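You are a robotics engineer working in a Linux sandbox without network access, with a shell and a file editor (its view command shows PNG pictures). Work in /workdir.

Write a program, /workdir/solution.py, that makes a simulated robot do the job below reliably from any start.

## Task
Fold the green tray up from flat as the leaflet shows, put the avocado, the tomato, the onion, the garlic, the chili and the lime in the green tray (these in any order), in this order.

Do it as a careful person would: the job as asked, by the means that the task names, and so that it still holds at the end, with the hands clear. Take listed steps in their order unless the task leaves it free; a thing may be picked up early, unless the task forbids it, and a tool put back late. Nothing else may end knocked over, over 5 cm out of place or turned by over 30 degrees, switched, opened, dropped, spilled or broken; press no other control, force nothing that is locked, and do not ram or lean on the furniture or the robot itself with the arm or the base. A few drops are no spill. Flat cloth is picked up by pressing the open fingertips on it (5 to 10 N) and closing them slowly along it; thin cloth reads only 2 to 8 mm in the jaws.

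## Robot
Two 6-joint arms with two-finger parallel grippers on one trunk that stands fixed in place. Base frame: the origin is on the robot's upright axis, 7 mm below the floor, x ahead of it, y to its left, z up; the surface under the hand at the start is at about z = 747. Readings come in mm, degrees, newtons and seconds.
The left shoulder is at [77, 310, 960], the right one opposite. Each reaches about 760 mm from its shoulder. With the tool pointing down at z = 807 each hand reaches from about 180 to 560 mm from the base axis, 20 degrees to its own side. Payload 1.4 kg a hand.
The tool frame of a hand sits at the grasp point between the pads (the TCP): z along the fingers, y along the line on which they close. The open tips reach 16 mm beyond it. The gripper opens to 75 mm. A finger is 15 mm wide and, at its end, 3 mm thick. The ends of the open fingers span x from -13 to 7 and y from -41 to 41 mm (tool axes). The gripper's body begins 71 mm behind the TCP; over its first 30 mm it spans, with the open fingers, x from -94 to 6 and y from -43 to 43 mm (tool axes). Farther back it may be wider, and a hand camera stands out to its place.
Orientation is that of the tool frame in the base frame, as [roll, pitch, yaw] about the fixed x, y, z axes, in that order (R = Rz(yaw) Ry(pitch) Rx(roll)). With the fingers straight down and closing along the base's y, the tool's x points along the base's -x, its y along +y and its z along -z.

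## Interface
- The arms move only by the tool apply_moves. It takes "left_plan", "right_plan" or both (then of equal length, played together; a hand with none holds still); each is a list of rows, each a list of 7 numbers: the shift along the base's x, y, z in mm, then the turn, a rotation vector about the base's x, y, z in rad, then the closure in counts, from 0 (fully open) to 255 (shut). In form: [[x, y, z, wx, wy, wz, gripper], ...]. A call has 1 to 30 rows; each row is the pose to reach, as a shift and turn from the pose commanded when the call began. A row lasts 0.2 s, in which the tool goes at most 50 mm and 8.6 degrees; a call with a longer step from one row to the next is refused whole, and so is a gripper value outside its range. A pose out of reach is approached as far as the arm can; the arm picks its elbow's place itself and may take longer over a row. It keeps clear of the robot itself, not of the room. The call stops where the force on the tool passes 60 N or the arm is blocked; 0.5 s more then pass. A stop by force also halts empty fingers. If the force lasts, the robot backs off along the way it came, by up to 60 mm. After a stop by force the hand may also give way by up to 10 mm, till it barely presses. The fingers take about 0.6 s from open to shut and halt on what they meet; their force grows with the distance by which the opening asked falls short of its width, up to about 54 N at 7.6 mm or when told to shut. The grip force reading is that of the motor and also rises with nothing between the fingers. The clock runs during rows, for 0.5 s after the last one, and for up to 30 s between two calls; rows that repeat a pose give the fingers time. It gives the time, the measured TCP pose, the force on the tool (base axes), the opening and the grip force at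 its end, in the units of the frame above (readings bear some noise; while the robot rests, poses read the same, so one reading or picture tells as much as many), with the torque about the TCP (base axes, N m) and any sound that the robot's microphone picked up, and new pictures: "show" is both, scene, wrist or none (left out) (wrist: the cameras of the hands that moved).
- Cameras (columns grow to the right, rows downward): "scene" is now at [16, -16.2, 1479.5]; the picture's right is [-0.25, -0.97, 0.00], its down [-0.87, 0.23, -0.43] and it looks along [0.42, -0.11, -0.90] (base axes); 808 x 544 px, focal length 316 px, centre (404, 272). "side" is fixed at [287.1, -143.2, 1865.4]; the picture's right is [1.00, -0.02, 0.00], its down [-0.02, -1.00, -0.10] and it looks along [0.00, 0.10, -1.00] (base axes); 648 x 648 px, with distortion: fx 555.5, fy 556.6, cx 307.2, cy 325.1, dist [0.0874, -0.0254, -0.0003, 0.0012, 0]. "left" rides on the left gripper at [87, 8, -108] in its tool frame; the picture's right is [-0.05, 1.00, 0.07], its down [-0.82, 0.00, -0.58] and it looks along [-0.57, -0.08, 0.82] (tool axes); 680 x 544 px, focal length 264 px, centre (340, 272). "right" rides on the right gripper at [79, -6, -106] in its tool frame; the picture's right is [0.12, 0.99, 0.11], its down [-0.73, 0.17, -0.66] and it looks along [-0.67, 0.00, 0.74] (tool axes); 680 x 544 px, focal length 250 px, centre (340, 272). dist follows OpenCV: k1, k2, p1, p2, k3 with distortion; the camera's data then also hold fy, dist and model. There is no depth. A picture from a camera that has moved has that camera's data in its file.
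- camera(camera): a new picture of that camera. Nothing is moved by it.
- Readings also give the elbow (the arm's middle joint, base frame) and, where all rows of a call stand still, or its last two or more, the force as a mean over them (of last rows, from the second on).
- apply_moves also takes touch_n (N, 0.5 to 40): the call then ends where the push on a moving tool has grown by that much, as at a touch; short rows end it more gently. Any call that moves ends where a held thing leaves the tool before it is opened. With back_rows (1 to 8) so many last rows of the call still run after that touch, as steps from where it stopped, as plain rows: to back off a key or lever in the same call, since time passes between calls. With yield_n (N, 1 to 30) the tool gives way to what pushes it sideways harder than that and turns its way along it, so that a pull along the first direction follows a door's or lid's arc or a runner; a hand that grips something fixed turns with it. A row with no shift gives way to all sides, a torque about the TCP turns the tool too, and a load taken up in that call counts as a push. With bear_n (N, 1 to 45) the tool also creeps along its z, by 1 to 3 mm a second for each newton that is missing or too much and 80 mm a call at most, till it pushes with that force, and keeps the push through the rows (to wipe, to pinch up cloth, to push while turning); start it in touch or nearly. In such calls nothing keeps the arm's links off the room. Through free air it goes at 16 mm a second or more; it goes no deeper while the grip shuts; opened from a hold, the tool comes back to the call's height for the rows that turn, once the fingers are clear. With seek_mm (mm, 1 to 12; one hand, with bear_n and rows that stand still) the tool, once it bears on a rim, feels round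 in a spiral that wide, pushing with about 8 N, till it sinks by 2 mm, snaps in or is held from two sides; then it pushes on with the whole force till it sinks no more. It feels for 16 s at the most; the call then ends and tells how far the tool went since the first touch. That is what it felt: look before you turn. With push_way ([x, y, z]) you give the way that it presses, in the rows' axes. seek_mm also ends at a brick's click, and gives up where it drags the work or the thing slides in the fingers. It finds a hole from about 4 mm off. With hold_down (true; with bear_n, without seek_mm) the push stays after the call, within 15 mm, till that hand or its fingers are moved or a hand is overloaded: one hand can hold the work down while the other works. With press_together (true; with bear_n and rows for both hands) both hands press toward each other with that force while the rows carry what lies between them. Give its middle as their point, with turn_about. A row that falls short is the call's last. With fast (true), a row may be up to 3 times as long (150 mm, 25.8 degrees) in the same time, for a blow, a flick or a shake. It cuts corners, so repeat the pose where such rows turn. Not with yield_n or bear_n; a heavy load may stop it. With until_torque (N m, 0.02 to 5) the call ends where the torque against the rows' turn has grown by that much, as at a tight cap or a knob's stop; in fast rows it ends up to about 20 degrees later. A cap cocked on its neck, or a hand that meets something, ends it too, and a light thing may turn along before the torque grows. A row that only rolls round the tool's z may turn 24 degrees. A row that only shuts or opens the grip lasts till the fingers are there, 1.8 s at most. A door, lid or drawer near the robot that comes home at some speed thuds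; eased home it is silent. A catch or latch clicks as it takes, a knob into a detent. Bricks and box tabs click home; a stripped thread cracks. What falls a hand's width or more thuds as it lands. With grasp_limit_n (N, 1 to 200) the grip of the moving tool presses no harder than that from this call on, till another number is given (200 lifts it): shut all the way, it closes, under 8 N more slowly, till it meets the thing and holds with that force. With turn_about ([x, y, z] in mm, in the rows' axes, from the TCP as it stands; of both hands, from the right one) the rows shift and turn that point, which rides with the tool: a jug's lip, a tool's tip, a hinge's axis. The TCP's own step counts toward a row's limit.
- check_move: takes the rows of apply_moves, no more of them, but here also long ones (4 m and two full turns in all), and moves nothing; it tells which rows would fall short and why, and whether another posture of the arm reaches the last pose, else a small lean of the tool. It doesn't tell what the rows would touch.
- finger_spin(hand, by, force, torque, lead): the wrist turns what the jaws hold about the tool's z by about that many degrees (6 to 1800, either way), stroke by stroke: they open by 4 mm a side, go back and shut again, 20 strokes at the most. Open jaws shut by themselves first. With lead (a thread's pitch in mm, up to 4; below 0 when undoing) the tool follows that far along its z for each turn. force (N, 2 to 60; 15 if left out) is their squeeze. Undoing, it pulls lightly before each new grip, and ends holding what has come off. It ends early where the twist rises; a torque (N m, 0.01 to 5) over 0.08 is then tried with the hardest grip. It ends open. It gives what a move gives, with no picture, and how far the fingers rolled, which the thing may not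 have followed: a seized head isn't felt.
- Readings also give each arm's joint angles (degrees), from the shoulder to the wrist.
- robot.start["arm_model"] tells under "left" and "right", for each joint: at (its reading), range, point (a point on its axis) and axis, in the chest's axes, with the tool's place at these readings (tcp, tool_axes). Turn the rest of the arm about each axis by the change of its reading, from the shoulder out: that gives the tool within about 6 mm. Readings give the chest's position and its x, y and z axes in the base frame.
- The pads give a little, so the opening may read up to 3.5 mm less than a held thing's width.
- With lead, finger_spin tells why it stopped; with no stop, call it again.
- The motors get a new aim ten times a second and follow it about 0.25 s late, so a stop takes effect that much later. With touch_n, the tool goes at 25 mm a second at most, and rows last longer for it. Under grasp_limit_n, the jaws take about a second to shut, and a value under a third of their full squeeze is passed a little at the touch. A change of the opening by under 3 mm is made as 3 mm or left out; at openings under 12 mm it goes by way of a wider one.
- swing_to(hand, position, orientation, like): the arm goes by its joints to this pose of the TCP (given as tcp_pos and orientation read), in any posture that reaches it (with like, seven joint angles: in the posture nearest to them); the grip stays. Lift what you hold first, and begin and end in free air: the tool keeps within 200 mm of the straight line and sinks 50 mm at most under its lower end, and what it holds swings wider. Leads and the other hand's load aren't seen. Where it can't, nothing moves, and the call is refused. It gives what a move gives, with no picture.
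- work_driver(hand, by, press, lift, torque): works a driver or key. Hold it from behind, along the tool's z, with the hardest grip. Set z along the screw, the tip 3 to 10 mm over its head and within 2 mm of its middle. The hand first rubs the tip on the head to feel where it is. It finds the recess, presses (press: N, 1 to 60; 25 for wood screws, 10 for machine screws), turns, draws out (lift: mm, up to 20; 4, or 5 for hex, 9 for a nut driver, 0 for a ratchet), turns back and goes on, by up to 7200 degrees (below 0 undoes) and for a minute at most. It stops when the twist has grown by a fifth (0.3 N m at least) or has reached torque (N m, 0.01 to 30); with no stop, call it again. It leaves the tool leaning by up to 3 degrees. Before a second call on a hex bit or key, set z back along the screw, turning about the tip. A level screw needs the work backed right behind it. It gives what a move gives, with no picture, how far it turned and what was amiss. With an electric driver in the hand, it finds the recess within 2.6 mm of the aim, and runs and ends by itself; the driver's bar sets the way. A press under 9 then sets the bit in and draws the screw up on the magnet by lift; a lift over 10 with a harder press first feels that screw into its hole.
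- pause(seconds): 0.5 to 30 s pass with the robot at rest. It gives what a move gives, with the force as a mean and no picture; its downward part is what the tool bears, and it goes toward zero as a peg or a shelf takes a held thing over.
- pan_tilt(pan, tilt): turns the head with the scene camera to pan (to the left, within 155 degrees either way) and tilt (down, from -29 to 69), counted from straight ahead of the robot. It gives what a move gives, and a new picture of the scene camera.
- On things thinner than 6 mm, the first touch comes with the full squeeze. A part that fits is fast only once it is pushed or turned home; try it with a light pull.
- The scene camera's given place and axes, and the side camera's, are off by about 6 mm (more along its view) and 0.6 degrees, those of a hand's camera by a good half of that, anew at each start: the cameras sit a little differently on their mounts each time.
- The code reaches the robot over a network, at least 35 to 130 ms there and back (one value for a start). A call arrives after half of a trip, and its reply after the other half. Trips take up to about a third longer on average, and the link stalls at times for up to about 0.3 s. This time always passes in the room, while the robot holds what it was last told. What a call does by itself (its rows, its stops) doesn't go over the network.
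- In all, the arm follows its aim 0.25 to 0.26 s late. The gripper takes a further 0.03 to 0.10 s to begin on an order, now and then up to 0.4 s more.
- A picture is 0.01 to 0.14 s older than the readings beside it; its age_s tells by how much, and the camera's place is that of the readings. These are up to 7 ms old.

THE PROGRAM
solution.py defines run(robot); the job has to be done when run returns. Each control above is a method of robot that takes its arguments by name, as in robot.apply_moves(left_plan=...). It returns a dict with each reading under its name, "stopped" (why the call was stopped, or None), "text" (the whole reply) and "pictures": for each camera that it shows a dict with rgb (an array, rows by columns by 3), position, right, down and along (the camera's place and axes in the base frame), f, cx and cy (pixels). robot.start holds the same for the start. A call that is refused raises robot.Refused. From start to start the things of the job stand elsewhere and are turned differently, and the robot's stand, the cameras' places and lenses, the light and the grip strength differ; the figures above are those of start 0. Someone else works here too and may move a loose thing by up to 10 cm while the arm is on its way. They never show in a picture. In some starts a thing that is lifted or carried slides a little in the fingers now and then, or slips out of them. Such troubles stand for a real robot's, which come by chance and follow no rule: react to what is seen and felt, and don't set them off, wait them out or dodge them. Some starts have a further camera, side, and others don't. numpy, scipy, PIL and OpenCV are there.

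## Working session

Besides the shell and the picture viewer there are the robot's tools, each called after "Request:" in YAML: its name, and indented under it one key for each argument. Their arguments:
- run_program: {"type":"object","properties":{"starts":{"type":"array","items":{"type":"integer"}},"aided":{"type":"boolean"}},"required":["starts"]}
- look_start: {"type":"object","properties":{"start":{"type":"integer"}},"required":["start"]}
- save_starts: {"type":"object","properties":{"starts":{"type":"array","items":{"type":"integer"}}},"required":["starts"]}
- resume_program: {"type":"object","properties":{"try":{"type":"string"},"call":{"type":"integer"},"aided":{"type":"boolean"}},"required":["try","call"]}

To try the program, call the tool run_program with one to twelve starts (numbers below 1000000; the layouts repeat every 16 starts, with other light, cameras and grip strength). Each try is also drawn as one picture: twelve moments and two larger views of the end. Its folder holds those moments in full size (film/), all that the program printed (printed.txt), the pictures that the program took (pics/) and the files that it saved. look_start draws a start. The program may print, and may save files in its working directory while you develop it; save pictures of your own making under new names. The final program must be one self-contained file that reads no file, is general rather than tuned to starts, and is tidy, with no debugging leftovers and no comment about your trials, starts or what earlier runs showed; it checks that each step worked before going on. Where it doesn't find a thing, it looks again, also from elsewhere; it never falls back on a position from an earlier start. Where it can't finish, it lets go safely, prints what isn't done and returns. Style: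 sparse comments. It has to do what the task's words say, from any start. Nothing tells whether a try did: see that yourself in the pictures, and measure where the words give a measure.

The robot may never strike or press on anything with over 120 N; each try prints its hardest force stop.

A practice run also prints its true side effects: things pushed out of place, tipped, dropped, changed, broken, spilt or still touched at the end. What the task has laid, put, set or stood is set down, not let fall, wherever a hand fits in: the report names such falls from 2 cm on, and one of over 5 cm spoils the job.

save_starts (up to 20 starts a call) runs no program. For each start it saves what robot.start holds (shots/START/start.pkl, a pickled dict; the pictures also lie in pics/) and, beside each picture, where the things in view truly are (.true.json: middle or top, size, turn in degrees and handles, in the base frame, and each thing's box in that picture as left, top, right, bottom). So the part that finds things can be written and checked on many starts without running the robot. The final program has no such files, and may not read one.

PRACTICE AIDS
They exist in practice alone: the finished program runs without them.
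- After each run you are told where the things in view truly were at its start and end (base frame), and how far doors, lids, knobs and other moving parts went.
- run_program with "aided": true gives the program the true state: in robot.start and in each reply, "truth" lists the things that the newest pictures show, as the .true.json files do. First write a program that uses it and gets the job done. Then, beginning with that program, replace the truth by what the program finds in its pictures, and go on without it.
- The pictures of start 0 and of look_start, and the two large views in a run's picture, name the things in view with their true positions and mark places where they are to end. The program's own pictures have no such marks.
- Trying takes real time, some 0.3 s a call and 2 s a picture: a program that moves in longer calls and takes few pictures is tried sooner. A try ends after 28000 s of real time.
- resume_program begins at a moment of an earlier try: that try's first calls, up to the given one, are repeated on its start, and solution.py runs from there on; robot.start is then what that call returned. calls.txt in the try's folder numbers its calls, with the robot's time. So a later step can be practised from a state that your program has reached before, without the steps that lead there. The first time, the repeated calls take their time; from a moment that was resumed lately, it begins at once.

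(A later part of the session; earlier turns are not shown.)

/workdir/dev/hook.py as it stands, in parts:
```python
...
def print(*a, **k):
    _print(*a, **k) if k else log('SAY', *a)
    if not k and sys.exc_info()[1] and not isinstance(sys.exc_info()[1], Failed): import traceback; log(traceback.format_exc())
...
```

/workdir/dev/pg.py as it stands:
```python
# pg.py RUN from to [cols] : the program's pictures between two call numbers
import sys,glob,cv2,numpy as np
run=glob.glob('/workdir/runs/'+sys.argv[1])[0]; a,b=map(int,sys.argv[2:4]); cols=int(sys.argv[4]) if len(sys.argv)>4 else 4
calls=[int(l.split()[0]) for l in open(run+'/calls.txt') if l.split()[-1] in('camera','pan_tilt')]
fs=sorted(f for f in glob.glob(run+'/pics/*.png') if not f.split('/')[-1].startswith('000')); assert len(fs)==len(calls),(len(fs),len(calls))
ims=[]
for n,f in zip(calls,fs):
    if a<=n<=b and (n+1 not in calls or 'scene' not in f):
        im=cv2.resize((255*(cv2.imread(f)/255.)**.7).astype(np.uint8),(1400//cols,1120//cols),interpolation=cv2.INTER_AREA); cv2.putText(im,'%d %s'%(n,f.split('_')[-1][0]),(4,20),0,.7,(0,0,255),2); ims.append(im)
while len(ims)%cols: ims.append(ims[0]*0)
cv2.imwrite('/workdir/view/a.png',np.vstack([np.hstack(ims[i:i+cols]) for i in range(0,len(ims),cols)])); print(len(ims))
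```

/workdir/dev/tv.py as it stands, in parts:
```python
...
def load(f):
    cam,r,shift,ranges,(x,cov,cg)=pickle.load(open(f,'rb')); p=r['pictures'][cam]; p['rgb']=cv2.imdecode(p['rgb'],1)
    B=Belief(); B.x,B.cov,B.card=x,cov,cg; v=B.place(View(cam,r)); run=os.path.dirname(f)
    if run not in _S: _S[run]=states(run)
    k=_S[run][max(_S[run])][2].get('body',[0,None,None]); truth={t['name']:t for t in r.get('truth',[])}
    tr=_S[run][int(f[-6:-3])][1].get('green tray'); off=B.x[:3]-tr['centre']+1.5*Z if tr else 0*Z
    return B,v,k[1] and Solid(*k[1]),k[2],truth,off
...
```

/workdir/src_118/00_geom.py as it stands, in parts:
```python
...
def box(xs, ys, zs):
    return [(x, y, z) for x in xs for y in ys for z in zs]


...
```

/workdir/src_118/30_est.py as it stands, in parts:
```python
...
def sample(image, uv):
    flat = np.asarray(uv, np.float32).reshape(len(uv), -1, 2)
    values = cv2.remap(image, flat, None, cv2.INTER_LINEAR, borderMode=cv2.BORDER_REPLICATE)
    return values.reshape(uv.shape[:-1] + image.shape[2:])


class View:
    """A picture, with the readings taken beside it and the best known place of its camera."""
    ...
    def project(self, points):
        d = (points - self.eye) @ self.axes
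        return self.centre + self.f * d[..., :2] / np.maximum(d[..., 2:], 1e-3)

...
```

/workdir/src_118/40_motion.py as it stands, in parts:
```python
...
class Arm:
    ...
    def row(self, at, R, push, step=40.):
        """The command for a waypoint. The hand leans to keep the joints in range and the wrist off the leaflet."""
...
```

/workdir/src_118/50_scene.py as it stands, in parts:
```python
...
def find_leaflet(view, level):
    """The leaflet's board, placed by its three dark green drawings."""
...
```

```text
Looking again: the jaws missed the garlic.
The tray is folded and packed.

start 155: the program ran to its end; ended at 944 s after 533 calls; force stops 0; side effects: none; picture: runs/118_start155/film.png
truly, at the start (base frame, mm): green tray middle [491.0, -193.0, 741.0], turned -112.0 degrees; avocado middle [617.0, 340.0, 766.0], turned -32.0 degrees; green tray inside top [495.0, -195.0, 743.0], turned -112.0 degrees; tomato middle [658.0, -465.0, 759.0], turned -143.0 degrees; onion middle [430.0, -574.0, 765.0], turned -21.0 degrees; garlic middle [320.0, -458.0, 761.0], turned -77.0 degrees; chili middle [595.0, 117.0, 750.0], turned -97.0 degrees; lime middle [513.0, 175.0, 763.0], turned -7.0 degrees; green tray right front ear middle [323.0, -307.0, 741.0], turned to 0.0 degrees (shut 90.0, open 0.0); green tray front wall middle [386.0, -150.0, 741.0], turned to 0.0 degrees (shut 90.0, open 0.0); green tray right outer wall middle [430.0, -341.0, 741.0], turned to 0.0 degrees (shut 90.0, open 0.0); green tray right wall top middle [419.0, -369.0, 741.0], turned to 0.0 degrees (shut 90.0, open 0.0); green tray right inner wall middle [407.0, -396.0, 741.0], turned to 0.0 degrees (shut 90.0, open 0.0); green tray right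 back ear middle [530.0, -392.0, 741.0], turned to 0.0 degrees (shut 90.0, open 0.0); green tray back wall middle [595.0, -236.0, 741.0], turned to 0.0 degrees (shut 90.0, open 0.0); green tray left front ear middle [452.0, 6.0, 741.0], turned to 0.0 degrees (shut 90.0, open 0.0)
truly, at the end (base frame, mm): green tray middle [407.0, -98.0, 741.0], turned -82.0 degrees; avocado middle [424.0, -24.0, 769.0], turned -110.0 degrees; green tray inside top [411.0, -97.0, 743.0], turned -82.0 degrees; tomato middle [438.0, -103.0, 762.0], turned -26.0 degrees; onion middle [389.0, -189.0, 768.0], turned 114.0 degrees; garlic middle [449.0, -161.0, 764.0], turned -38.0 degrees; chili middle [363.0, -114.0, 753.0], turned -139.0 degrees; lime middle [354.0, -41.0, 766.0], turned -25.0 degrees; green tray right front ear middle [378.0, -234.0, 767.0], turned to 89.7 degrees (shut 90.0, open 0.0); green tray right wall top middle [425.0, -227.0, 794.0], turned to 91.2 degrees (shut 90.0, open 0.0); green tray right outer wall middle [426.0, -230.0, 768.0], turned to 89.5 degrees (shut 90.0, open 0.0); green tray right inner wall middle [425.0, -223.0, 768.0], turned to 88.0 degrees (shut 90.0, open 0.0); green tray right back ear middle [472.0, -220.0, 767.0], turned to 89.7 degrees (shut 90.0, open 0.0); green tray front wall middle [321.0, -110.0, 768.0], turned to 89.4 degrees (shut 90.0, open 0.0)
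truly, parts that move: green tray right front ear turns from 90 (shut) to 0 (open) degrees: 0 at the start, -13.8 to 155.1 on the way, 89.7 at the end; green tray front wall turns from 90 (shut) to 0 (open) degrees: 0 at the start, 0 to 141.3 on the way, 89.4 at the end; green tray right outer wall turns from 90 (shut) to 0 (open) degrees: 0 at the start, 0 to 90.5 on the way, 89.5 at the end; green tray right wall top turns from 90 (shut) to 0 (open) degrees: 0 at the start, 0 to 99.5 on the way, 91.2 at the end; green tray right inner wall turns from 90 (shut) to 0 (open) degrees: 0 at the start, 0 to 109.1 on the way, 88 at the end; green tray right back ear turns from 90 (shut) to 0 (open) degrees: 0 at the start, -21.3 to 157.9 on the way, 89.7 at the end; green tray back wall turns from 90 (shut) to 0 (open) degrees: 0 at the start, 0 to 143.9 on the way, 89.4 at the end; green tray left front ear turns from 90 (shut) to 0 (open) degrees: 0 at the start, -13.8 to 149.2 on the way, 89.7 at the end
The tray is folded and packed.

start 160: the program ran to its end; ended at 978 s after 537 calls; force stops 0; side effects: none; picture: runs/118_start160/film.png
truly, at the start (base frame, mm): green tray middle [370.0, -15.0, 748.0], turned -85.0 degrees; avocado middle [597.0, 242.0, 775.0], turned 74.0 degrees; green tray inside top [374.0, -14.0, 750.0], turned -85.0 degrees; tomato middle [350.0, -342.0, 767.0], turned -90.0 degrees; onion middle [455.0, -477.0, 772.0], turned -125.0 degrees; garlic middle [223.0, -307.0, 768.0], turned -151.0 degrees; chili middle [387.0, 342.0, 758.0], turned -102.0 degrees; lime middle [492.0, 311.0, 770.0], turned 25.0 degrees; green tray left outer wall middle [357.0, 145.0, 748.0], turned to 0.0 degrees (shut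 90.0, open 0.0); green tray left wall top middle [354.0, 175.0, 748.0], turned to 0.0 degrees (shut 90.0, open 0.0); green tray left front ear middle [244.0, 145.0, 748.0], turned to 0.0 degrees (shut 90.0, open 0.0); green tray left inner wall middle [352.0, 204.0, 748.0], turned to 0.0 degrees (shut 90.0, open 0.0); green tray front wall middle [257.0, -24.0, 748.0], turned to 0.0 degrees (shut 90.0, open 0.0); green tray left back ear middle [467.0, 163.0, 748.0], turned to 0.0 degrees (shut 90.0, open 0.0); green tray right front ear middle [272.0, -192.0, 748.0], turned to 0.0 degrees (shut 90.0, open 0.0); green tray right outer wall middle [383.0, -174.0, 748.0], turned to 0.0 degrees (shut 90.0, open 0.0)
truly, at the end (base frame, mm): green tray middle [384.0, -18.0, 748.0], turned -88.0 degrees; avocado middle [355.0, 44.0, 778.0], turned -26.0 degrees; green tray inside top [388.0, -18.0, 750.0], turned -88.0 degrees; tomato middle [354.0, -102.0, 770.0], turned 40.0 degrees; onion middle [416.0, -86.0, 775.0], turned -99.0 degrees; garlic middle [422.0, -19.0, 771.0], turned -96.0 degrees; chili middle [422.0, 57.0, 761.0], turned 94.0 degrees; lime middle [340.0, -22.0, 773.0], turned 36.0 degrees; green tray right wall top middle [388.0, -148.0, 801.0], turned to 90.0 degrees (shut 90.0, open 0.0); green tray right front ear middle [340.0, -149.0, 774.0], turned to 89.7 degrees (shut 90.0, open 0.0); green tray right outer wall middle [388.0, -151.0, 775.0], turned to 89.5 degrees (shut 90.0, open 0.0); green tray right inner wall middle [388.0, -144.0, 775.0], turned to 89.2 degrees (shut 90.0, open 0.0); green tray right back ear middle [435.0, -146.0, 774.0], turned to 89.7 degrees (shut 90.0, open 0.0); green tray left wall top middle [379.0, 112.0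, 801.0], turned to 90.0 degrees (shut 90.0, open 0.0); green tray left front ear middle [332.0, 111.0, 774.0], turned to 89.7 degrees (shut 90.0, open 0.0); green tray left outer wall middle [379.0, 116.0, 775.0], turned to 89.5 degrees (shut 90.0, open 0.0)
truly, parts that move: green tray left outer wall turns from 90 (shut) to 0 (open) degrees: 0 at the start, 0 to 93.4 on the way, 89.5 at the end; green tray left wall top turns from 90 (shut) to 0 (open) degrees: 0 at the start, 0 to 99.3 on the way, 90 at the end; green tray left front ear turns from 90 (shut) to 0 (open) degrees: 0 at the start, -0.8 to 152.9 on the way, 89.7 at the end; green tray left inner wall turns from 90 (shut) to 0 (open) degrees: 0 at the start, 0 to 109.4 on the way, 89.3 at the end; green tray front wall turns from 90 (shut) to 0 (open) degrees: 0 at the start, 0 to 139.9 on the way, 89.3 at the end; green tray left back ear turns from 90 (shut) to 0 (open) degrees: 0 at the start, -9.5 to 156.7 on the way, 89.7 at the end; green tray right front ear turns from 90 (shut) to 0 (open) degrees: 0 at the start, -10.9 to 155.4 on the way, 89.7 at the end; green tray right outer wall turns from 90 (shut) to 0 (open) degrees: 0 at the start, 0 to 90.5 on the way, 89.5 at the end
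The tray is folded and packed.

start 161: the program ran to its end; ended at 942 s after 524 calls; force stops 0; side effects: none; picture: runs/118_start161/film.png
truly, at the start (base frame, mm): green tray middle [446.0, 11.0, 746.0], turned -64.0 degrees; avocado middle [643.0, 235.0, 771.0], turned -98.0 degrees; green tray inside top [450.0, 13.0, 747.0], turned -64.0 degrees; tomato middle [520.0, -429.0, 763.0], turned -92.0 degrees; onion middle [410.0, -456.0, 769.0], turned 20.0 degrees; garlic middle [759.0, -372.0, 766.0], turned -17.0 degrees; chili middle [523.0, 235.0, 755.0], turned -115.0 degrees; lime middle [500.0, 404.0, 765.0], turned -1.0 degrees; green tray right front ear middle [420.0, -190.0, 746.0], turned to 0.0 degrees (shut 90.0, open 0.0); green tray front wall middle [345.0, -38.0, 746.0], turned to 0.0 degrees (shut 90.0, open 0.0); green tray right outer wall middle [516.0, -133.0, 746.0], turned to 0.0 degrees (shut 90.0, open 0.0); green tray right wall top middle [530.0, -160.0, 746.0], turned to 0.0 degrees (shut 90.0, open 0.0); green tray right inner wall middle [542.0, -186.0, 746.0], turned to 0.0 degrees (shut 90.0, open 0.0); green tray left inner wall middle [350.0, 208.0, 746.0], turned to 0.0 degrees (shut 90.0, open 0.0); green tray right back ear middle [621.0, -92.0, 746.0], turned to 0.0 degrees (shut 90.0, open 0.0); green tray left front ear middle [272.0, 114.0, 746.0], turned to 0.0 degrees (shut 90.0, open 0.0)
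truly, at the end (base frame, mm): green tray middle [367.0, -61.0, 746.0], turned -89.0 degrees; avocado middle [359.0, 27.0, 774.0], turned 142.0 degrees; green tray inside top [371.0, -61.0, 747.0], turned -89.0 degrees; tomato middle [319.0, -131.0, 766.0], turned -67.0 degrees; onion middle [396.0, -151.0, 772.0], turned 135.0 degrees; garlic middle [314.0, -78.0, 773.0], turned 60.0 degrees; chili middle [308.0, -14.0, 757.0], turned 125.0 degrees; lime middle [397.0, -46.0, 768.0], turned -94.0 degrees; green tray right wall top middle [369.0, -191.0, 799.0], turned to 89.2 degrees (shut 90.0, open 0.0); green tray right front ear middle [322.0, -192.0, 772.0], turned to 89.7 degrees (shut 90.0, open 0.0); green tray right outer wall middle [369.0, -195.0, 772.0], turned to 89.5 degrees (shut 90.0, open 0.0); green tray right inner wall middle [369.0, -188.0, 773.0], turned to 90.1 degrees (shut 90.0, open 0.0); green tray right back ear middle [417.0, -191.0, 772.0], turned to 89.7 degrees (shut 90.0, open 0.0); green tray left wall top middle [365.0, 69.0, 799.0], turned to 89.5 degrees (shut 90.0, open 0.0); green tray left front ear middle [318.0, 68.0, 772.0], turned to 89.7 degrees (shut 90.0, open 0.0); green tray left outer wall middle [365.0, 72.0, 772.0], turned to 89.5 degrees (shut 90.0, open 0.0)
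truly, parts that move: green tray right front ear turns from 90 (shut) to 0 (open) degrees: 0 at the start, -18 to 155 on the way, 89.7 at the end; green tray front wall turns from 90 (shut) to 0 (open) degrees: 0 at the start, 0 to 142.6 on the way, 89.2 at the end; green tray right outer wall turns from 90 (shut) to 0 (open) degrees: 0 at the start, 0 to 90.5 on the way, 89.5 at the end; green tray right wall top turns from 90 (shut) to 0 (open) degrees: 0 at the start, 0 to 98.1 on the way, 89.2 at the end; green tray right inner wall turns from 90 (shut) to 0 (open) degrees: 0 at the start, 0 to 110.5 on the way, 90.1 at the end; green tray left inner wall turns from 90 (shut) to 0 (open) degrees: 0 at the start, 0 to 109.7 on the way, 89.7 at the end; green tray right back ear turns from 90 (shut) to 0 (open) degrees: 0 at the start, -10.9 to 157.6 on the way, 89.7 at the end; green tray left front ear turns from 90 (shut) to 0 (open) degrees: 0 at the start, -6.6 to 154.2 on the way, 89.7 at the end
Looking again: the avocado slipped out of the fingers.
The tray is folded and packed.

start 163: the program ran to its end; ended at 237 s after 142 calls; force stops 0; side effects: none; picture: runs/118_start163/film.png
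truly, at the start (base frame, mm): green tray middle [382.0, -29.0, 746.0], turned 94.0 degrees; avocado middle [399.0, 370.0, 772.0], turned 105.0 degrees; green tray inside top [378.0, -29.0, 748.0], turned 94.0 degrees; tomato middle [398.0, -356.0, 766.0], turned -92.0 degrees; onion middle [302.0, -308.0, 774.0], turned 109.0 degrees; garlic middle [579.0, -528.0, 766.0], turned 151.0 degrees; chili middle [569.0, 189.0, 754.0], turned -22.0 degrees; lime middle [351.0, 259.0, 766.0], turned 17.0 degrees; green tray left back ear middle [283.0, -206.0, 746.0], turned to 0.0 degrees (shut 90.0, open 0.0); green tray left inner wall middle [398.0, -247.0, 746.0], turned to 0.0 degrees (shut 90.0, open 0.0); green tray left wall top middle [396.0, -218.0, 746.0], turned to 0.0 degrees (shut 90.0, open 0.0); green tray right inner wall middle [365.0, 190.0, 746.0], turned to 0.0 degrees (shut 90.0, open 0.0); green tray left outer wall middle [394.0, -188.0, 746.0], turned to 0.0 degrees (shut 90.0, open 0.0); green tray right wall top middle [368.0, 161.0, 746.0], turned to 0.0 degrees (shut 90.0, open 0.0); green tray right back ear middle [258.0, 132.0, 746.0], turned to 0.0 degrees (shut 90.0, open 0.0); green tray right outer wall middle [370.0, 131.0, 746.0], turned to 0.0 degrees (shut 90.0, open 0.0)
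truly, at the end (base frame, mm): green tray middle [340.0, 1.0, 746.0], turned 81.0 degrees; avocado middle [399.0, 370.0, 772.0], turned 105.0 degrees; green tray inside top [336.0, 1.0, 748.0], turned 81.0 degrees; tomato middle [398.0, -356.0, 766.0], turned -92.0 degrees; onion middle [302.0, -308.0, 774.0], turned 109.0 degrees; garlic middle [579.0, -528.0, 766.0], turned 151.0 degrees; chili middle [569.0, 189.0, 754.0], turned -22.0 degrees; lime middle [352.0, 265.0, 766.0], turned 12.0 degrees; green tray left inner wall middle [305.0, -216.0, 746.0], turned to -0.0 degrees (shut 90.0, open 0.0); green tray right inner wall middle [374.0, 217.0, 746.0], turned to -0.0 degrees (shut 90.0, open 0.0); green tray left wall top middle [310.0, -187.0, 746.0], turned to -0.0 degrees (shut 90.0, open 0.0); green tray right back ear middle [256.0, 185.0, 746.0], turned to 0.0 degrees (shut 90.0, open 0.0); green tray right wall top middle [370.0, 188.0, 746.0], turned to -0.0 degrees (shut 90.0, open 0.0); green tray left front ear middle [424.0, -184.0, 746.0], turned to 0.0 degrees (shut 90.0, open 0.0); green tray left outer wall middle [315.0, -157.0, 746.0], turned to 0.0 degrees (shut 90.0, open 0.0); green tray right outer wall middle [365.0, 159.0, 746.0], turned to 0.0 degrees (shut 90.0, open 0.0)
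truly, parts that move: green tray left back ear turns from 90 (shut) to 0 (open) degrees: 0 at the start, 0 to 0 on the way, 0 at the end; green tray left inner wall turns from 90 (shut) to 0 (open) degrees: 0 at the start, 0 to 0 on the way, -0 at the end; green tray left wall top turns from 90 (shut) to 0 (open) degrees: 0 at the start, 0 to 0 on the way, -0 at the end; green tray right inner wall turns from 90 (shut) to 0 (open) degrees: 0 at the start, 0 to 0 on the way, -0 at the end; green tray left outer wall turns from 90 (shut) to 0 (open) degrees: 0 at the start, 0 to 0 on the way, 0 at the end; green tray right wall top turns from 90 (shut) to 0 (open) degrees: 0 at the start, 0 to 0 on the way, -0 at the end; green tray right back ear turns from 90 (shut) to 0 (open) degrees: 0 at the start, 0 to 0 on the way, 0 at the end; green tray right outer wall turns from 90 (shut) to 0 (open) degrees: 0 at the start, 0 to 0 on the way, 0 at the end
Beginning a step anew: a place is out of reach for the left arm.
Beginning a step anew: a place is out of reach for the left arm.
Stopped: a place is out of reach for the right arm.
Not done: folding the tray, packing the garlic, packing the avocado, packing the tomato, packing the onion, packing the lime, packing the chili.

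start 164: the program ran to its end; ended at 1045 s after 594 calls; force stops 0; side effects: none; picture: runs/118_start164/film.png
truly, at the start (base frame, mm): green tray middle [331.0, 140.0, 746.0], turned -53.0 degrees; avocado middle [529.0, 498.0, 771.0], turned 78.0 degrees; green tray inside top [335.0, 142.0, 748.0], turned -53.0 degrees; tomato middle [549.0, -182.0, 764.0], turned -92.0 degrees; onion middle [644.0, -305.0, 772.0], turned 61.0 degrees; garlic middle [343.0, -215.0, 766.0], turned -149.0 degrees; chili middle [297.0, 494.0, 756.0], turned 114.0 degrees; lime middle [399.0, 489.0, 768.0], turned -35.0 degrees; green tray left outer wall middle [236.0, 268.0, 746.0], turned to 0.0 degrees (shut 90.0, open 0.0); green tray right front ear middle [342.0, -63.0, 746.0], turned to 0.0 degrees (shut 90.0, open 0.0); green tray left back ear middle [320.0, 342.0, 746.0], turned to 0.0 degrees (shut 90.0, open 0.0); green tray left wall top middle [218.0, 292.0, 746.0], turned to 0.0 degrees (shut 90.0, open 0.0); green tray front wall middle [240.0, 72.0, 746.0], turned to 0.0 degrees (shut 90.0, open 0.0); green tray left inner wall middle [201.0, 316.0, 746.0], turned to 0.0 degrees (shut 90.0, open 0.0); green tray back wall middle [422.0, 207.0, 746.0], turned to 0.0 degrees (shut 90.0, open 0.0); green tray right outer wall middle [427.0, 11.0, 746.0], turned to 0.0 degrees (shut 90.0, open 0.0)
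truly, at the end (base frame, mm): green tray middle [369.0, 56.0, 746.0], turned -88.0 degrees; avocado middle [349.0, 131.0, 774.0], turned -61.0 degrees; green tray inside top [373.0, 56.0, 748.0], turned -88.0 degrees; tomato middle [324.0, -12.0, 767.0], turned -43.0 degrees; onion middle [409.0, 27.0, 774.0], turned 176.0 degrees; garlic middle [401.0, -32.0, 769.0], turned -74.0 degrees; chili middle [407.0, 125.0, 759.0], turned -91.0 degrees; lime middle [321.0, 68.0, 771.0], turned 21.0 degrees; green tray left wall top middle [365.0, 186.0, 799.0], turned to 89.2 degrees (shut 90.0, open 0.0); green tray left front ear middle [318.0, 185.0, 772.0], turned to 89.7 degrees (shut 90.0, open 0.0); green tray left outer wall middle [365.0, 189.0, 773.0], turned to 89.5 degrees (shut 90.0, open 0.0); green tray left inner wall middle [365.0, 182.0, 773.0], turned to 90.0 degrees (shut 90.0, open 0.0); green tray left back ear middle [413.0, 187.0, 772.0], turned to 89.7 degrees (shut 90.0, open 0.0); green tray right wall top middle [373.0, -74.0, 799.0], turned to 93.9 degrees (shut 90.0, open 0.0); green tray right front ear middle [325.0, -76.0, 772.0], turned to 89.7 degrees (shut 90.0, open 0.0); green tray right outer wall middle [373.0, -78.0, 773.0], turned to 89.5 degrees (shut 90.0, open 0.0)
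truly, parts that move: green tray left outer wall turns from 90 (shut) to 0 (open) degrees: 0 at the start, 0 to 91.5 on the way, 89.5 at the end; green tray right front ear turns from 90 (shut) to 0 (open) degrees: 0 at the start, -12.4 to 152.3 on the way, 89.7 at the end; green tray left back ear turns from 90 (shut) to 0 (open) degrees: 0 at the start, -27.9 to 156.6 on the way, 89.7 at the end; green tray left wall top turns from 90 (shut) to 0 (open) degrees: 0 at the start, 0 to 98.4 on the way, 89.2 at the end; green tray front wall turns from 90 (shut) to 0 (open) degrees: 0 at the start, 0 to 140.6 on the way, 89.4 at the end; green tray left inner wall turns from 90 (shut) to 0 (open) degrees: 0 at the start, 0 to 111.7 on the way, 90 at the end; green tray back wall turns from 90 (shut) to 0 (open) degrees: 0 at the start, 0 to 146.6 on the way, 89.4 at the end; green tray right outer wall turns from 90 (shut) to 0 (open) degrees: 0 at the start, 0 to 90.5 on the way, 89.5 at the end
The tray is folded and packed.

start 165: the program ran to its end; ended at 937 s after 518 calls; force stops 0; side effects: none; picture: runs/118_start165/film.png
truly, at the start (base frame, mm): green tray middle [444.0, 46.0, 738.0], turned 75.0 degrees; avocado middle [274.0, 443.0, 765.0], turned 54.0 degrees; green tray inside top [440.0, 47.0, 740.0], turned 75.0 degrees; tomato middle [691.0, -188.0, 757.0], turned -44.0 degrees; onion middle [778.0, -310.0, 765.0], turned 145.0 degrees; garlic middle [543.0, -276.0, 759.0], turned -124.0 degrees; chili middle [344.0, 343.0, 748.0], turned -121.0 degrees; lime middle [560.0, 506.0, 758.0], turned 15.0 degrees; green tray right back ear middle [379.0, 237.0, 738.0], turned to 0.0 degrees (shut 90.0, open 0.0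); green tray right wall top middle [492.0, 229.0, 738.0], turned to 0.0 degrees (shut 90.0, open 0.0); green tray right inner wall middle [499.0, 258.0, 738.0], turned to 0.0 degrees (shut 90.0, open 0.0); green tray right outer wall middle [484.0, 200.0, 738.0], turned to 0.0 degrees (shut 90.0, open 0.0); green tray back wall middle [334.0, 74.0, 738.0], turned to 0.0 degrees (shut 90.0, open 0.0); green tray right front ear middle [595.0, 181.0, 738.0], turned to 0.0 degrees (shut 90.0, open 0.0); green tray front wall middle [553.0, 17.0, 738.0], turned to 0.0 degrees (shut 90.0, open 0.0); green tray left inner wall middle [389.0, -167.0, 738.0], turned to 0.0 degrees (shut 90.0, open 0.0)
truly, at the end (base frame, mm): green tray middle [384.0, 43.0, 738.0], turned 91.0 degrees; avocado middle [360.0, 111.0, 768.0], turned 2.0 degrees; green tray inside top [380.0, 43.0, 740.0], turned 91.0 degrees; tomato middle [412.0, -26.0, 760.0], turned -55.0 degrees; onion middle [433.0, 29.0, 768.0], turned -100.0 degrees; garlic middle [356.0, -39.0, 762.0], turned -26.0 degrees; chili middle [440.0, 119.0, 751.0], turned 90.0 degrees; lime middle [336.0, 40.0, 761.0], turned -7.0 degrees; green tray right wall top middle [382.0, 174.0, 792.0], turned to 88.9 degrees (shut 90.0, open 0.0); green tray right back ear middle [335.0, 173.0, 764.0], turned to 89.7 degrees (shut 90.0, open 0.0); green tray right outer wall middle [382.0, 177.0, 765.0], turned to 89.5 degrees (shut 90.0, open 0.0); green tray right inner wall middle [382.0, 170.0, 766.0], turned to 90.3 degrees (shut 90.0, open 0.0); green tray right front ear middle [430.0, 174.0, 764.0], turned to 89.7 degrees (shut 90.0, open 0.0); green tray left wall top middle [386.0, -87.0, 792.0], turned to 90.0 degrees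 (shut 90.0, open 0.0); green tray left back ear middle [339.0, -87.0, 764.0], turned to 89.7 degrees (shut 90.0, open 0.0); green tray left outer wall middle [386.0, -90.0, 765.0], turned to 89.5 degrees (shut 90.0, open 0.0)
truly, parts that move: green tray right back ear turns from 90 (shut) to 0 (open) degrees: 0 at the start, -11.2 to 153.7 on the way, 89.7 at the end; green tray right wall top turns from 90 (shut) to 0 (open) degrees: 0 at the start, 0 to 98.8 on the way, 88.9 at the end; green tray right inner wall turns from 90 (shut) to 0 (open) degrees: 0 at the start, 0 to 109.4 on the way, 90.3 at the end; green tray right outer wall turns from 90 (shut) to 0 (open) degrees: 0 at the start, 0 to 93.3 on the way, 89.5 at the end; green tray back wall turns from 90 (shut) to 0 (open) degrees: 0 at the start, 0 to 140.1 on the way, 89.3 at the end; green tray right front ear turns from 90 (shut) to 0 (open) degrees: 0 at the start, -13.3 to 156.2 on the way, 89.7 at the end; green tray front wall turns from 90 (shut) to 0 (open) degrees: 0 at the start, 0 to 141 on the way, 89.3 at the end; green tray left inner wall turns from 90 (shut) to 0 (open) degrees: 0 at the start, 0 to 110.5 on the way, 89.2 at the end
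The tray is folded and packed.

start 166: the program ran to its end; ended at 842 s after 487 calls; force stops 0; side effects: none; picture: runs/118_start166/film.png
truly, at the start (base frame, mm): green tray middle [393.0, -8.0, 735.0], turned -68.0 degrees; avocado middle [553.0, 333.0, 761.0], turned -124.0 degrees; green tray inside top [397.0, -6.0, 737.0], turned -68.0 degrees; tomato middle [611.0, -233.0, 754.0], turned -93.0 degrees; onion middle [467.0, -335.0, 760.0], turned 80.0 degrees; garlic middle [562.0, -420.0, 755.0], turned -166.0 degrees; chili middle [215.0, 333.0, 744.0], turned -28.0 degrees; lime middle [367.0, 326.0, 756.0], turned 6.0 degrees; green tray left wall top middle [322.0, 168.0, 735.0], turned to 0.0 degrees (shut 90.0, open 0.0); green tray left outer wall middle [333.0, 141.0, 735.0], turned to 0.0 degrees (shut 90.0, open 0.0); green tray left inner wall middle [311.0, 196.0, 735.0], turned to 0.0 degrees (shut 90.0, open 0.0); green tray left front ear middle [226.0, 107.0, 735.0], turned to 0.0 degrees (shut 90.0, open 0.0); green tray left back ear middle [433.0, 191.0, 735.0], turned to 0.0 degrees (shut 90.0, open 0.0); green tray front wall middle [288.0, -50.0, 735.0], turned to 0.0 degrees (shut 90.0, open 0.0); green tray back wall middle [498.0, 35.0, 735.0], turned to 0.0 degrees (shut 90.0, open 0.0); green tray right front ear middle [353.0, -206.0, 735.0], turned to 0.0 degrees (shut 90.0, open 0.0)
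truly, at the end (base frame, mm): green tray middle [390.0, 11.0, 735.0], turned -87.0 degrees; avocado middle [406.0, 83.0, 764.0], turned -179.0 degrees; green tray inside top [394.0, 11.0, 737.0], turned -87.0 degrees; tomato middle [418.0, 4.0, 757.0], turned 31.0 degrees; onion middle [373.0, -79.0, 763.0], turned 173.0 degrees; garlic middle [428.0, -54.0, 758.0], turned 159.0 degrees; chili middle [334.0, 82.0, 747.0], turned -84.0 degrees; lime middle [342.0, 19.0, 759.0], turned -6.0 degrees; green tray left wall top middle [383.0, 141.0, 788.0], turned to 89.2 degrees (shut 90.0, open 0.0); green tray left front ear middle [335.0, 138.0, 761.0], turned to 89.7 degrees (shut 90.0, open 0.0); green tray left outer wall middle [383.0, 144.0, 762.0], turned to 89.5 degrees (shut 90.0, open 0.0); green tray right wall top middle [396.0, -119.0, 788.0], turned to 89.3 degrees (shut 90.0, open 0.0); green tray right front ear middle [349.0, -122.0, 761.0], turned to 89.7 degrees (shut 90.0, open 0.0); green tray left inner wall middle [383.0, 137.0, 762.0], turned to 90.0 degrees (shut 90.0, open 0.0); green tray right outer wall middle [397.0, -123.0, 762.0], turned to 89.5 degrees (shut 90.0, open 0.0); green tray left back ear middle [430.0, 143.0, 761.0], turned to 89.7 degrees (shut 90.0, open 0.0)
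truly, parts that move: green tray left wall top turns from 90 (shut) to 0 (open) degrees: 0 at the start, 0 to 99.2 on the way, 89.2 at the end; green tray left outer wall turns from 90 (shut) to 0 (open) degrees: 0 at the start, 0 to 92.1 on the way, 89.5 at the end; green tray left inner wall turns from 90 (shut) to 0 (open) degrees: 0 at the start, 0 to 110.4 on the way, 90 at the end; green tray left front ear turns from 90 (shut) to 0 (open) degrees: 0 at the start, -10.8 to 153.1 on the way, 89.7 at the end; green tray left back ear turns from 90 (shut) to 0 (open) degrees: 0 at the start, -26 to 157.1 on the way, 89.7 at the end; green tray front wall turns from 90 (shut) to 0 (open) degrees: 0 at the start, 0 to 139.8 on the way, 89.4 at the end; green tray back wall turns from 90 (shut) to 0 (open) degrees: 0 at the start, 0 to 145.5 on the way, 89.4 at the end; green tray right front ear turns from 90 (shut) to 0 (open) degrees: 0 at the start, -0.9 to 153.8 on the way, 89.7 at the end
The tray is folded and packed.

start 169: the program ran to its end; ended at 889 s after 505 calls; force stops 0; side effects: none; picture: runs/118_start169/film.png
truly, at the start (base frame, mm): green tray middle [453.0, -19.0, 737.0], turned 67.0 degrees; avocado middle [601.0, 372.0, 764.0], turned 5.0 degrees; green tray inside top [449.0, -17.0, 739.0], turned 67.0 degrees; tomato middle [575.0, -273.0, 756.0], turned -47.0 degrees; onion middle [377.0, -303.0, 761.0], turned -3.0 degrees; garlic middle [545.0, -384.0, 757.0], turned -143.0 degrees; chili middle [432.0, 322.0, 746.0], turned 115.0 degrees; lime middle [529.0, 518.0, 758.0], turned -32.0 degrees; green tray right back ear middle [414.0, 180.0, 737.0], turned to 0.0 degrees (shut 90.0, open 0.0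); green tray back wall middle [348.0, 25.0, 737.0], turned to 0.0 degrees (shut 90.0, open 0.0); green tray right outer wall middle [514.0, 129.0, 737.0], turned to 0.0 degrees (shut 90.0, open 0.0); green tray right wall top middle [525.0, 157.0, 737.0], turned to 0.0 degrees (shut 90.0, open 0.0); green tray right inner wall middle [537.0, 184.0, 737.0], turned to 0.0 degrees (shut 90.0, open 0.0); green tray right front ear middle [621.0, 95.0, 737.0], turned to 0.0 degrees (shut 90.0, open 0.0); green tray front wall middle [557.0, -62.0, 737.0], turned to 0.0 degrees (shut 90.0, open 0.0); green tray left inner wall middle [369.0, -221.0, 737.0], turned to 0.0 degrees (shut 90.0, open 0.0)
truly, at the end (base frame, mm): green tray middle [385.0, 3.0, 737.0], turned 88.0 degrees; avocado middle [352.0, 71.0, 766.0], turned -38.0 degrees; green tray inside top [381.0, 3.0, 739.0], turned 88.0 degrees; tomato middle [416.0, 4.0, 759.0], turned -42.0 degrees; onion middle [416.0, -65.0, 764.0], turned -5.0 degrees; garlic middle [354.0, -73.0, 760.0], turned -55.0 degrees; chili middle [423.0, 80.0, 749.0], turned 59.0 degrees; lime middle [338.0, -1.0, 761.0], turned -10.0 degrees; green tray left wall top middle [380.0, -127.0, 790.0], turned to 90.0 degrees (shut 90.0, open 0.0); green tray right wall top middle [391.0, 133.0, 790.0], turned to 90.7 degrees (shut 90.0, open 0.0); green tray right back ear middle [343.0, 135.0, 763.0], turned to 89.7 degrees (shut 90.0, open 0.0); green tray left back ear middle [332.0, -125.0, 763.0], turned to 89.7 degrees (shut 90.0, open 0.0); green tray left outer wall middle [380.0, -131.0, 764.0], turned to 89.5 degrees (shut 90.0, open 0.0); green tray right outer wall middle [391.0, 136.0, 764.0], turned to 89.5 degrees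 (shut 90.0, open 0.0); green tray left inner wall middle [380.0, -123.0, 764.0], turned to 89.2 degrees (shut 90.0, open 0.0); green tray right inner wall middle [391.0, 129.0, 764.0], turned to 88.6 degrees (shut 90.0, open 0.0)
truly, parts that move: green tray right back ear turns from 90 (shut) to 0 (open) degrees: 0 at the start, -14.6 to 154.4 on the way, 89.7 at the end; green tray back wall turns from 90 (shut) to 0 (open) degrees: 0 at the start, -0.3 to 141.7 on the way, 89.3 at the end; green tray right outer wall turns from 90 (shut) to 0 (open) degrees: 0 at the start, 0 to 94.4 on the way, 89.5 at the end; green tray right wall top turns from 90 (shut) to 0 (open) degrees: 0 at the start, 0 to 98.5 on the way, 90.7 at the end; green tray right inner wall turns from 90 (shut) to 0 (open) degrees: 0 at the start, 0 to 109.6 on the way, 88.6 at the end; green tray right front ear turns from 90 (shut) to 0 (open) degrees: 0 at the start, -10.5 to 156.9 on the way, 89.7 at the end; green tray front wall turns from 90 (shut) to 0 (open) degrees: 0 at the start, 0 to 145 on the way, 89.3 at the end; green tray left inner wall turns from 90 (shut) to 0 (open) degrees: 0 at the start, 0 to 109.8 on the way, 89.2 at the end
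The tray is folded and packed.

start 172: the program ran to its end; ended at 694 s after 377 calls; force stops 0; side effects: none; picture: runs/118_start172/film.png
truly, at the start (base frame, mm): green tray middle [407.0, -23.0, 739.0], turned -117.0 degrees; avocado middle [616.0, 276.0, 762.0], turned 5.0 degrees; green tray inside top [410.0, -25.0, 740.0], turned -117.0 degrees; tomato middle [511.0, -301.0, 759.0], turned -95.0 degrees; onion middle [229.0, -385.0, 764.0], turned -151.0 degrees; garlic middle [401.0, -374.0, 759.0], turned -16.0 degrees; chili middle [698.0, 406.0, 747.0], turned -62.0 degrees; lime middle [447.0, 395.0, 759.0], turned -55.0 degrees; green tray right outer wall middle [334.0, -166.0, 739.0], turned to 0.0 degrees (shut 90.0, open 0.0); green tray left front ear middle [384.0, 178.0, 739.0], turned to 0.0 degrees (shut 90.0, open 0.0); green tray right wall top middle [320.0, -192.0, 739.0], turned to 0.0 degrees (shut 90.0, open 0.0); green tray right inner wall middle [307.0, -218.0, 739.0], turned to 0.0 degrees (shut 90.0, open 0.0); green tray right back ear middle [429.0, -225.0, 739.0], turned to 0.0 degrees (shut 90.0, open 0.0); green tray left wall top middle [493.0, 146.0, 739.0], turned to 0.0 degrees (shut 90.0, open 0.0); green tray left inner wall middle [507.0, 172.0, 739.0], turned to 0.0 degrees (shut 90.0, open 0.0); green tray left outer wall middle [480.0, 119.0, 739.0], turned to 0.0 degrees (shut 90.0, open 0.0)
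truly, at the end (base frame, mm): green tray middle [393.0, -9.0, 739.0], turned -92.0 degrees; avocado middle [616.0, 276.0, 762.0], turned 5.0 degrees; green tray inside top [397.0, -9.0, 740.0], turned -92.0 degrees; tomato middle [511.0, -301.0, 759.0], turned -95.0 degrees; onion middle [229.0, -385.0, 764.0], turned -151.0 degrees; garlic middle [401.0, -374.0, 759.0], turned -16.0 degrees; chili middle [698.0, 406.0, 747.0], turned -62.0 degrees; lime middle [447.0, 395.0, 759.0], turned -55.0 degrees; green tray right inner wall middle [385.0, -226.0, 758.0], turned to 1.2 degrees (shut 90.0, open 0.0); green tray right wall top middle [386.0, -197.0, 751.0], turned to 1.1 degrees (shut 90.0, open 0.0); green tray left inner wall middle [400.0, 178.0, 782.0], turned to 1.7 degrees (shut 90.0, open 0.0); green tray left wall top middle [400.0, 177.0, 753.0], turned to 74.6 degrees (shut 90.0, open 0.0); green tray right front ear middle [336.0, -144.0, 769.0], turned to 78.8 degrees (shut 90.0, open 0.0); green tray right outer wall middle [387.0, -168.0, 744.0], turned to 11.9 degrees (shut 90.0, open 0.0); green tray left front ear middle [347.0, 132.0, 769.0], turned to 76.5 degrees (shut 90.0, open 0.0); green tray left outer wall middle [399.0, 151.0, 744.0], turned to 11.4 degrees (shut 90.0, open 0.0)
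truly, parts that move: green tray right outer wall turns from 90 (shut) to 0 (open) degrees: 0 at the start, 0 to 61.6 on the way, 11.9 at the end; green tray left front ear turns from 90 (shut) to 0 (open) degrees: 0 at the start, -0.9 to 152.9 on the way, 76.5 at the end; green tray right wall top turns from 90 (shut) to 0 (open) degrees: 0 at the start, 0 to 12 on the way, 1.1 at the end; green tray right inner wall turns from 90 (shut) to 0 (open) degrees: 0 at the start, 0 to 10.8 on the way, 1.2 at the end; green tray right back ear turns from 90 (shut) to 0 (open) degrees: 0 at the start, -11.4 to 154.3 on the way, 80 at the end; green tray left wall top turns from 90 (shut) to 0 (open) degrees: 0 at the start, 0 to 134.5 on the way, 74.6 at the end; green tray left inner wall turns from 90 (shut) to 0 (open) degrees: 0 at the start, -10.6 to 23 on the way, 1.7 at the end; green tray left outer wall turns from 90 (shut) to 0 (open) degrees: 0 at the start, -12.9 to 94.8 on the way, 11.4 at the end
Beginning a step anew: the tabs of the left end did not click home.
Beginning a step anew: row 1 steps farther than a row can; nothing moved.
Stopped: row 1 steps farther than a row can; nothing moved.
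Not done: folding the tray, packing the garlic, packing the avocado, packing the tomato, packing the onion, packing the lime, packing the chili.
```

```bash
cd /workdir && sed -n 30,142p runs/118_start163/calls.txt | awk '{printf "%s%s ", $1,substr($4,1,1)}' | sed 's/[0-9]*a /./g'; echo; python3 dev/pg.py 118_start163 34 142 6
```

```text
30c .32c .34c ..37p 38c ..41p 42c ..45p 46c ..49c ........58c ......65c 66c ....71p 72c .74c ....79p 80c ..83p 84c ..87c ...91p 92c ..95p 96c ..99p 100c ..103c ......110c ......117c 118c ....123p 124c ..127p 128c ..131p 132c ..135c .......
24
```

View /workdir/view/a.png

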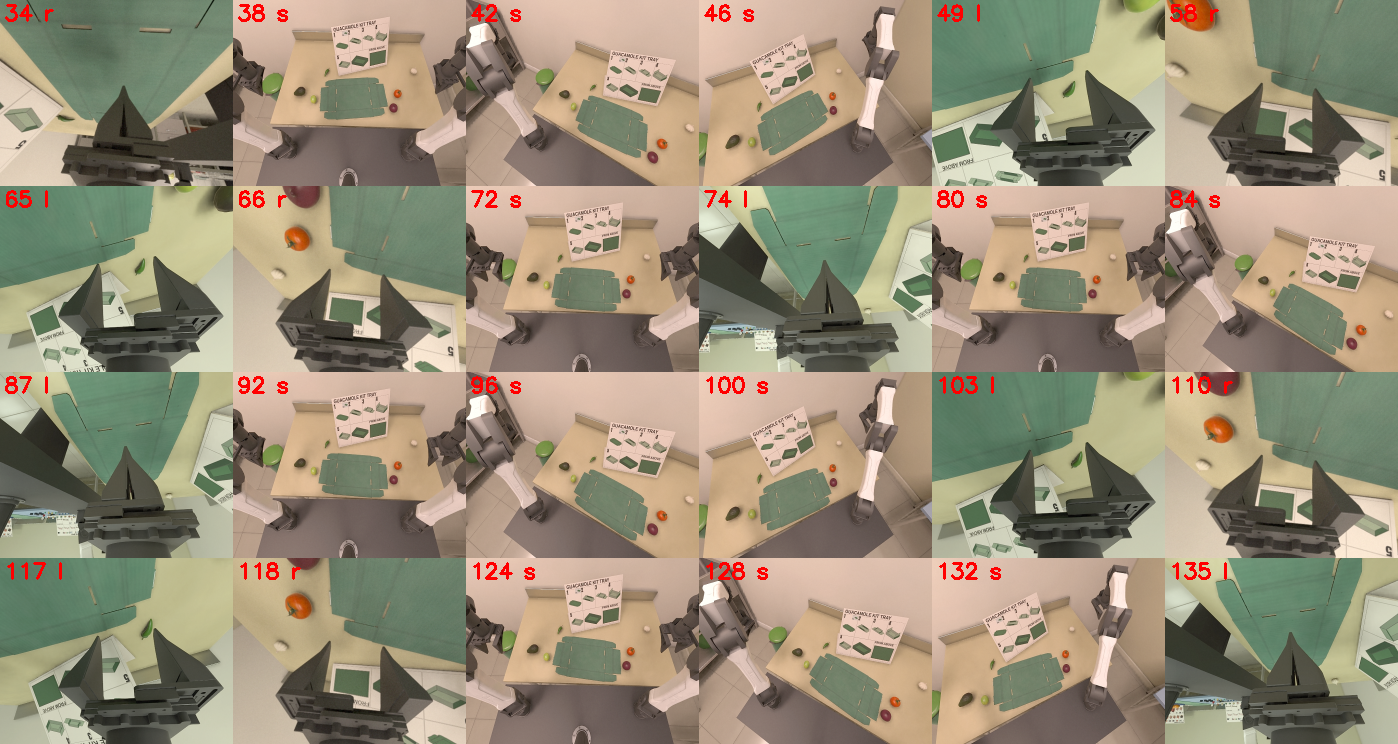

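```bash
cd /workdir && cat > dev/nh.py <<'E'
# helpers for runs without the hook
import glob, json, sys
exec(''.join(open(f).read() for f in sorted(glob.glob('/workdir/src/*.py'))))
np.set_printoptions(precision=2, suppress=True, linewidth=200)
def shots(run):
    run = glob.glob('/workdir/runs/' + run)[0]
    calls = [(int(l.split()[0]), l.split()[-1]) for l in open(run + '/calls.txt') if l.split()[-1] in ('camera', 'pan_tilt')]
    fs = sorted(f for f in glob.glob(run + '/pics/*.png') if not f.split('/')[-1].startswith('000'))
    return {n: f for (n, k), f in zip(calls, fs) if k == 'camera'} if len(fs) == len(calls) else {}
def view_of(f):
    j = json.load(open(f[:-4] + '.json')); j['rgb'] = cv2.imread(f)[..., ::-1]; name = f.split('_')[-1][:-4]
    return View(name, {'pictures': {name: j}})
E
python3 - <<'E'
exec(open('/workdir/dev/nh.py').read())
S=shots('118_start163'); print(open(S[38][:-4]+'.json').read()[:400])
for n,f in S.items():
    if 'scene' in f and n>30:
        v=view_of(f); v.card=np.percentile(sample(v.colour,v.project(np.array(box(range(330,400,10),range(-80,60,10),[748.])))),40,axis=0)
        L=find_leaflet(v,745); print(n,v.card,L and (L.points[[0,2]][:,:2].round().tolist()))
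E
```

```text
{"position": [21.2, -0.1, 1482.1], "right": [-0.0012, -1.0, 0.0], "down": [-0.8823, 0.001, -0.4707], "along": [0.4707, -0.0005, -0.8823], "f": 374.8, "cx": 404.0, "cy": 272.0, "age_s": 0.048}
38 [-0.18 -0.29  4.58] [[655.0, -327.0], [552.0, 88.0]]
42 [-0.18 -0.29  4.62] [[648.0, -328.0], [546.0, 87.0]]
46 [-0.18 -0.29  4.61] [[657.0, -323.0], [552.0, 92.0]]
72 [-0.18 -0.29  4.58] [[655.0, -327.0], [552.0, 88.0]]
80 [-0.18 -0.29  4.58] [[655.0, -327.0], [551.0, 88.0]]
84 [-0.18 -0.29  4.62] [[648.0, -328.0], [546.0, 88.0]]
92 [-0.18 -0.29  4.58] [[655.0, -327.0], [552.0, 88.0]]
96 [-0.18 -0.29  4.62] [[648.0, -328.0], [546.0, 88.0]]
100 [-0.18 -0.29  4.61] [[657.0, -323.0], [552.0, 92.0]]
124 [-0.18 -0.29  4.59] [[655.0, -327.0], [552.0, 88.0]]
128 [-0.18 -0.29  4.62] [[649.0, -328.0], [546.0, 87.0]]
132 [-0.18 -0.29  4.61] [[657.0, -323.0], [552.0, 92.0]]
```

```bash
cd /workdir && python3 - <<'E'
exec(open('/workdir/dev/nh.py').read())
S=shots('118_start163')
for n,f in S.items():
    if 'scene' in f and n>30:
        v=view_of(f); L=find_leaflet(v,745); print(n,L and (L.points[[0,2]][:,:2].round().tolist()),end='; ')
print()
# card colour in all saved starts and runs
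out=[]
for r in sorted(glob.glob('/workdir/runs/11[458]_*')):
    S=shots(r.split('/')[-1]); row=[]
    for cam in ('scene','left','right'):
        f=[f for n,f in S.items() if cam in f][1]; v=view_of(f); red=v.colour[...,0]
        if cam=='scene': red=sample(red,v.project(np.array(box(range(250,600,5),range(-250,250,5),[745.])))); row.append(np.percentile(red,20))
        else: row.append(np.percentile(red[40:250,200:480],30))
    out.append(row)
print(np.sort(out,0).T)
S=shots('115_start147'); v=view_of(S[38]); print(find_leaflet(v,745).points[[0,2]])
E
```

```text
38 None; 42 None; 46 None; 72 [[174.0, -238.0], [203.0, 189.0]]; 80 [[156.0, -243.0], [232.0, 178.0]]; 84 [[183.0, -251.0], [161.0, 176.0]]; 92 [[156.0, -243.0], [232.0, 178.0]]; 96 None; 100 None; 124 [[163.0, -246.0], [252.0, 172.0]]; 128 None; 132 None; 
[[-0.52 -0.52 -0.49 -0.47 -0.47 -0.46 -0.46 -0.46 -0.45 -0.44 -0.44 -0.41 -0.41 -0.4  -0.4  -0.4  -0.39 -0.39 -0.37 -0.36 -0.34 -0.34 -0.34 -0.34 -0.33 -0.33 -0.33 -0.32 -0.31 -0.3  -0.3  -0.3
  -0.27 -0.27 -0.27 -0.17]
 [-0.57 -0.51 -0.48 -0.46 -0.45 -0.44 -0.44 -0.43 -0.42 -0.41 -0.41 -0.39 -0.39 -0.37 -0.37 -0.37 -0.37 -0.36 -0.36 -0.36 -0.35 -0.34 -0.34 -0.34 -0.33 -0.33 -0.33 -0.32 -0.32 -0.32 -0.32 -0.31
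  -0.3  -0.29 -0.28 -0.23]
 [-0.51 -0.49 -0.47 -0.46 -0.46 -0.45 -0.45 -0.45 -0.44 -0.43 -0.42 -0.42 -0.41 -0.4  -0.39 -0.39 -0.38 -0.37 -0.37 -0.37 -0.37 -0.37 -0.37 -0.37 -0.36 -0.36 -0.35 -0.33 -0.33 -0.31 -0.3  -0.29
  -0.29 -0.29 -0.27 -0.26]]
[[ 647.82 -321.37  745.  ]
 [ 539.8    92.77  745.  ]]
```

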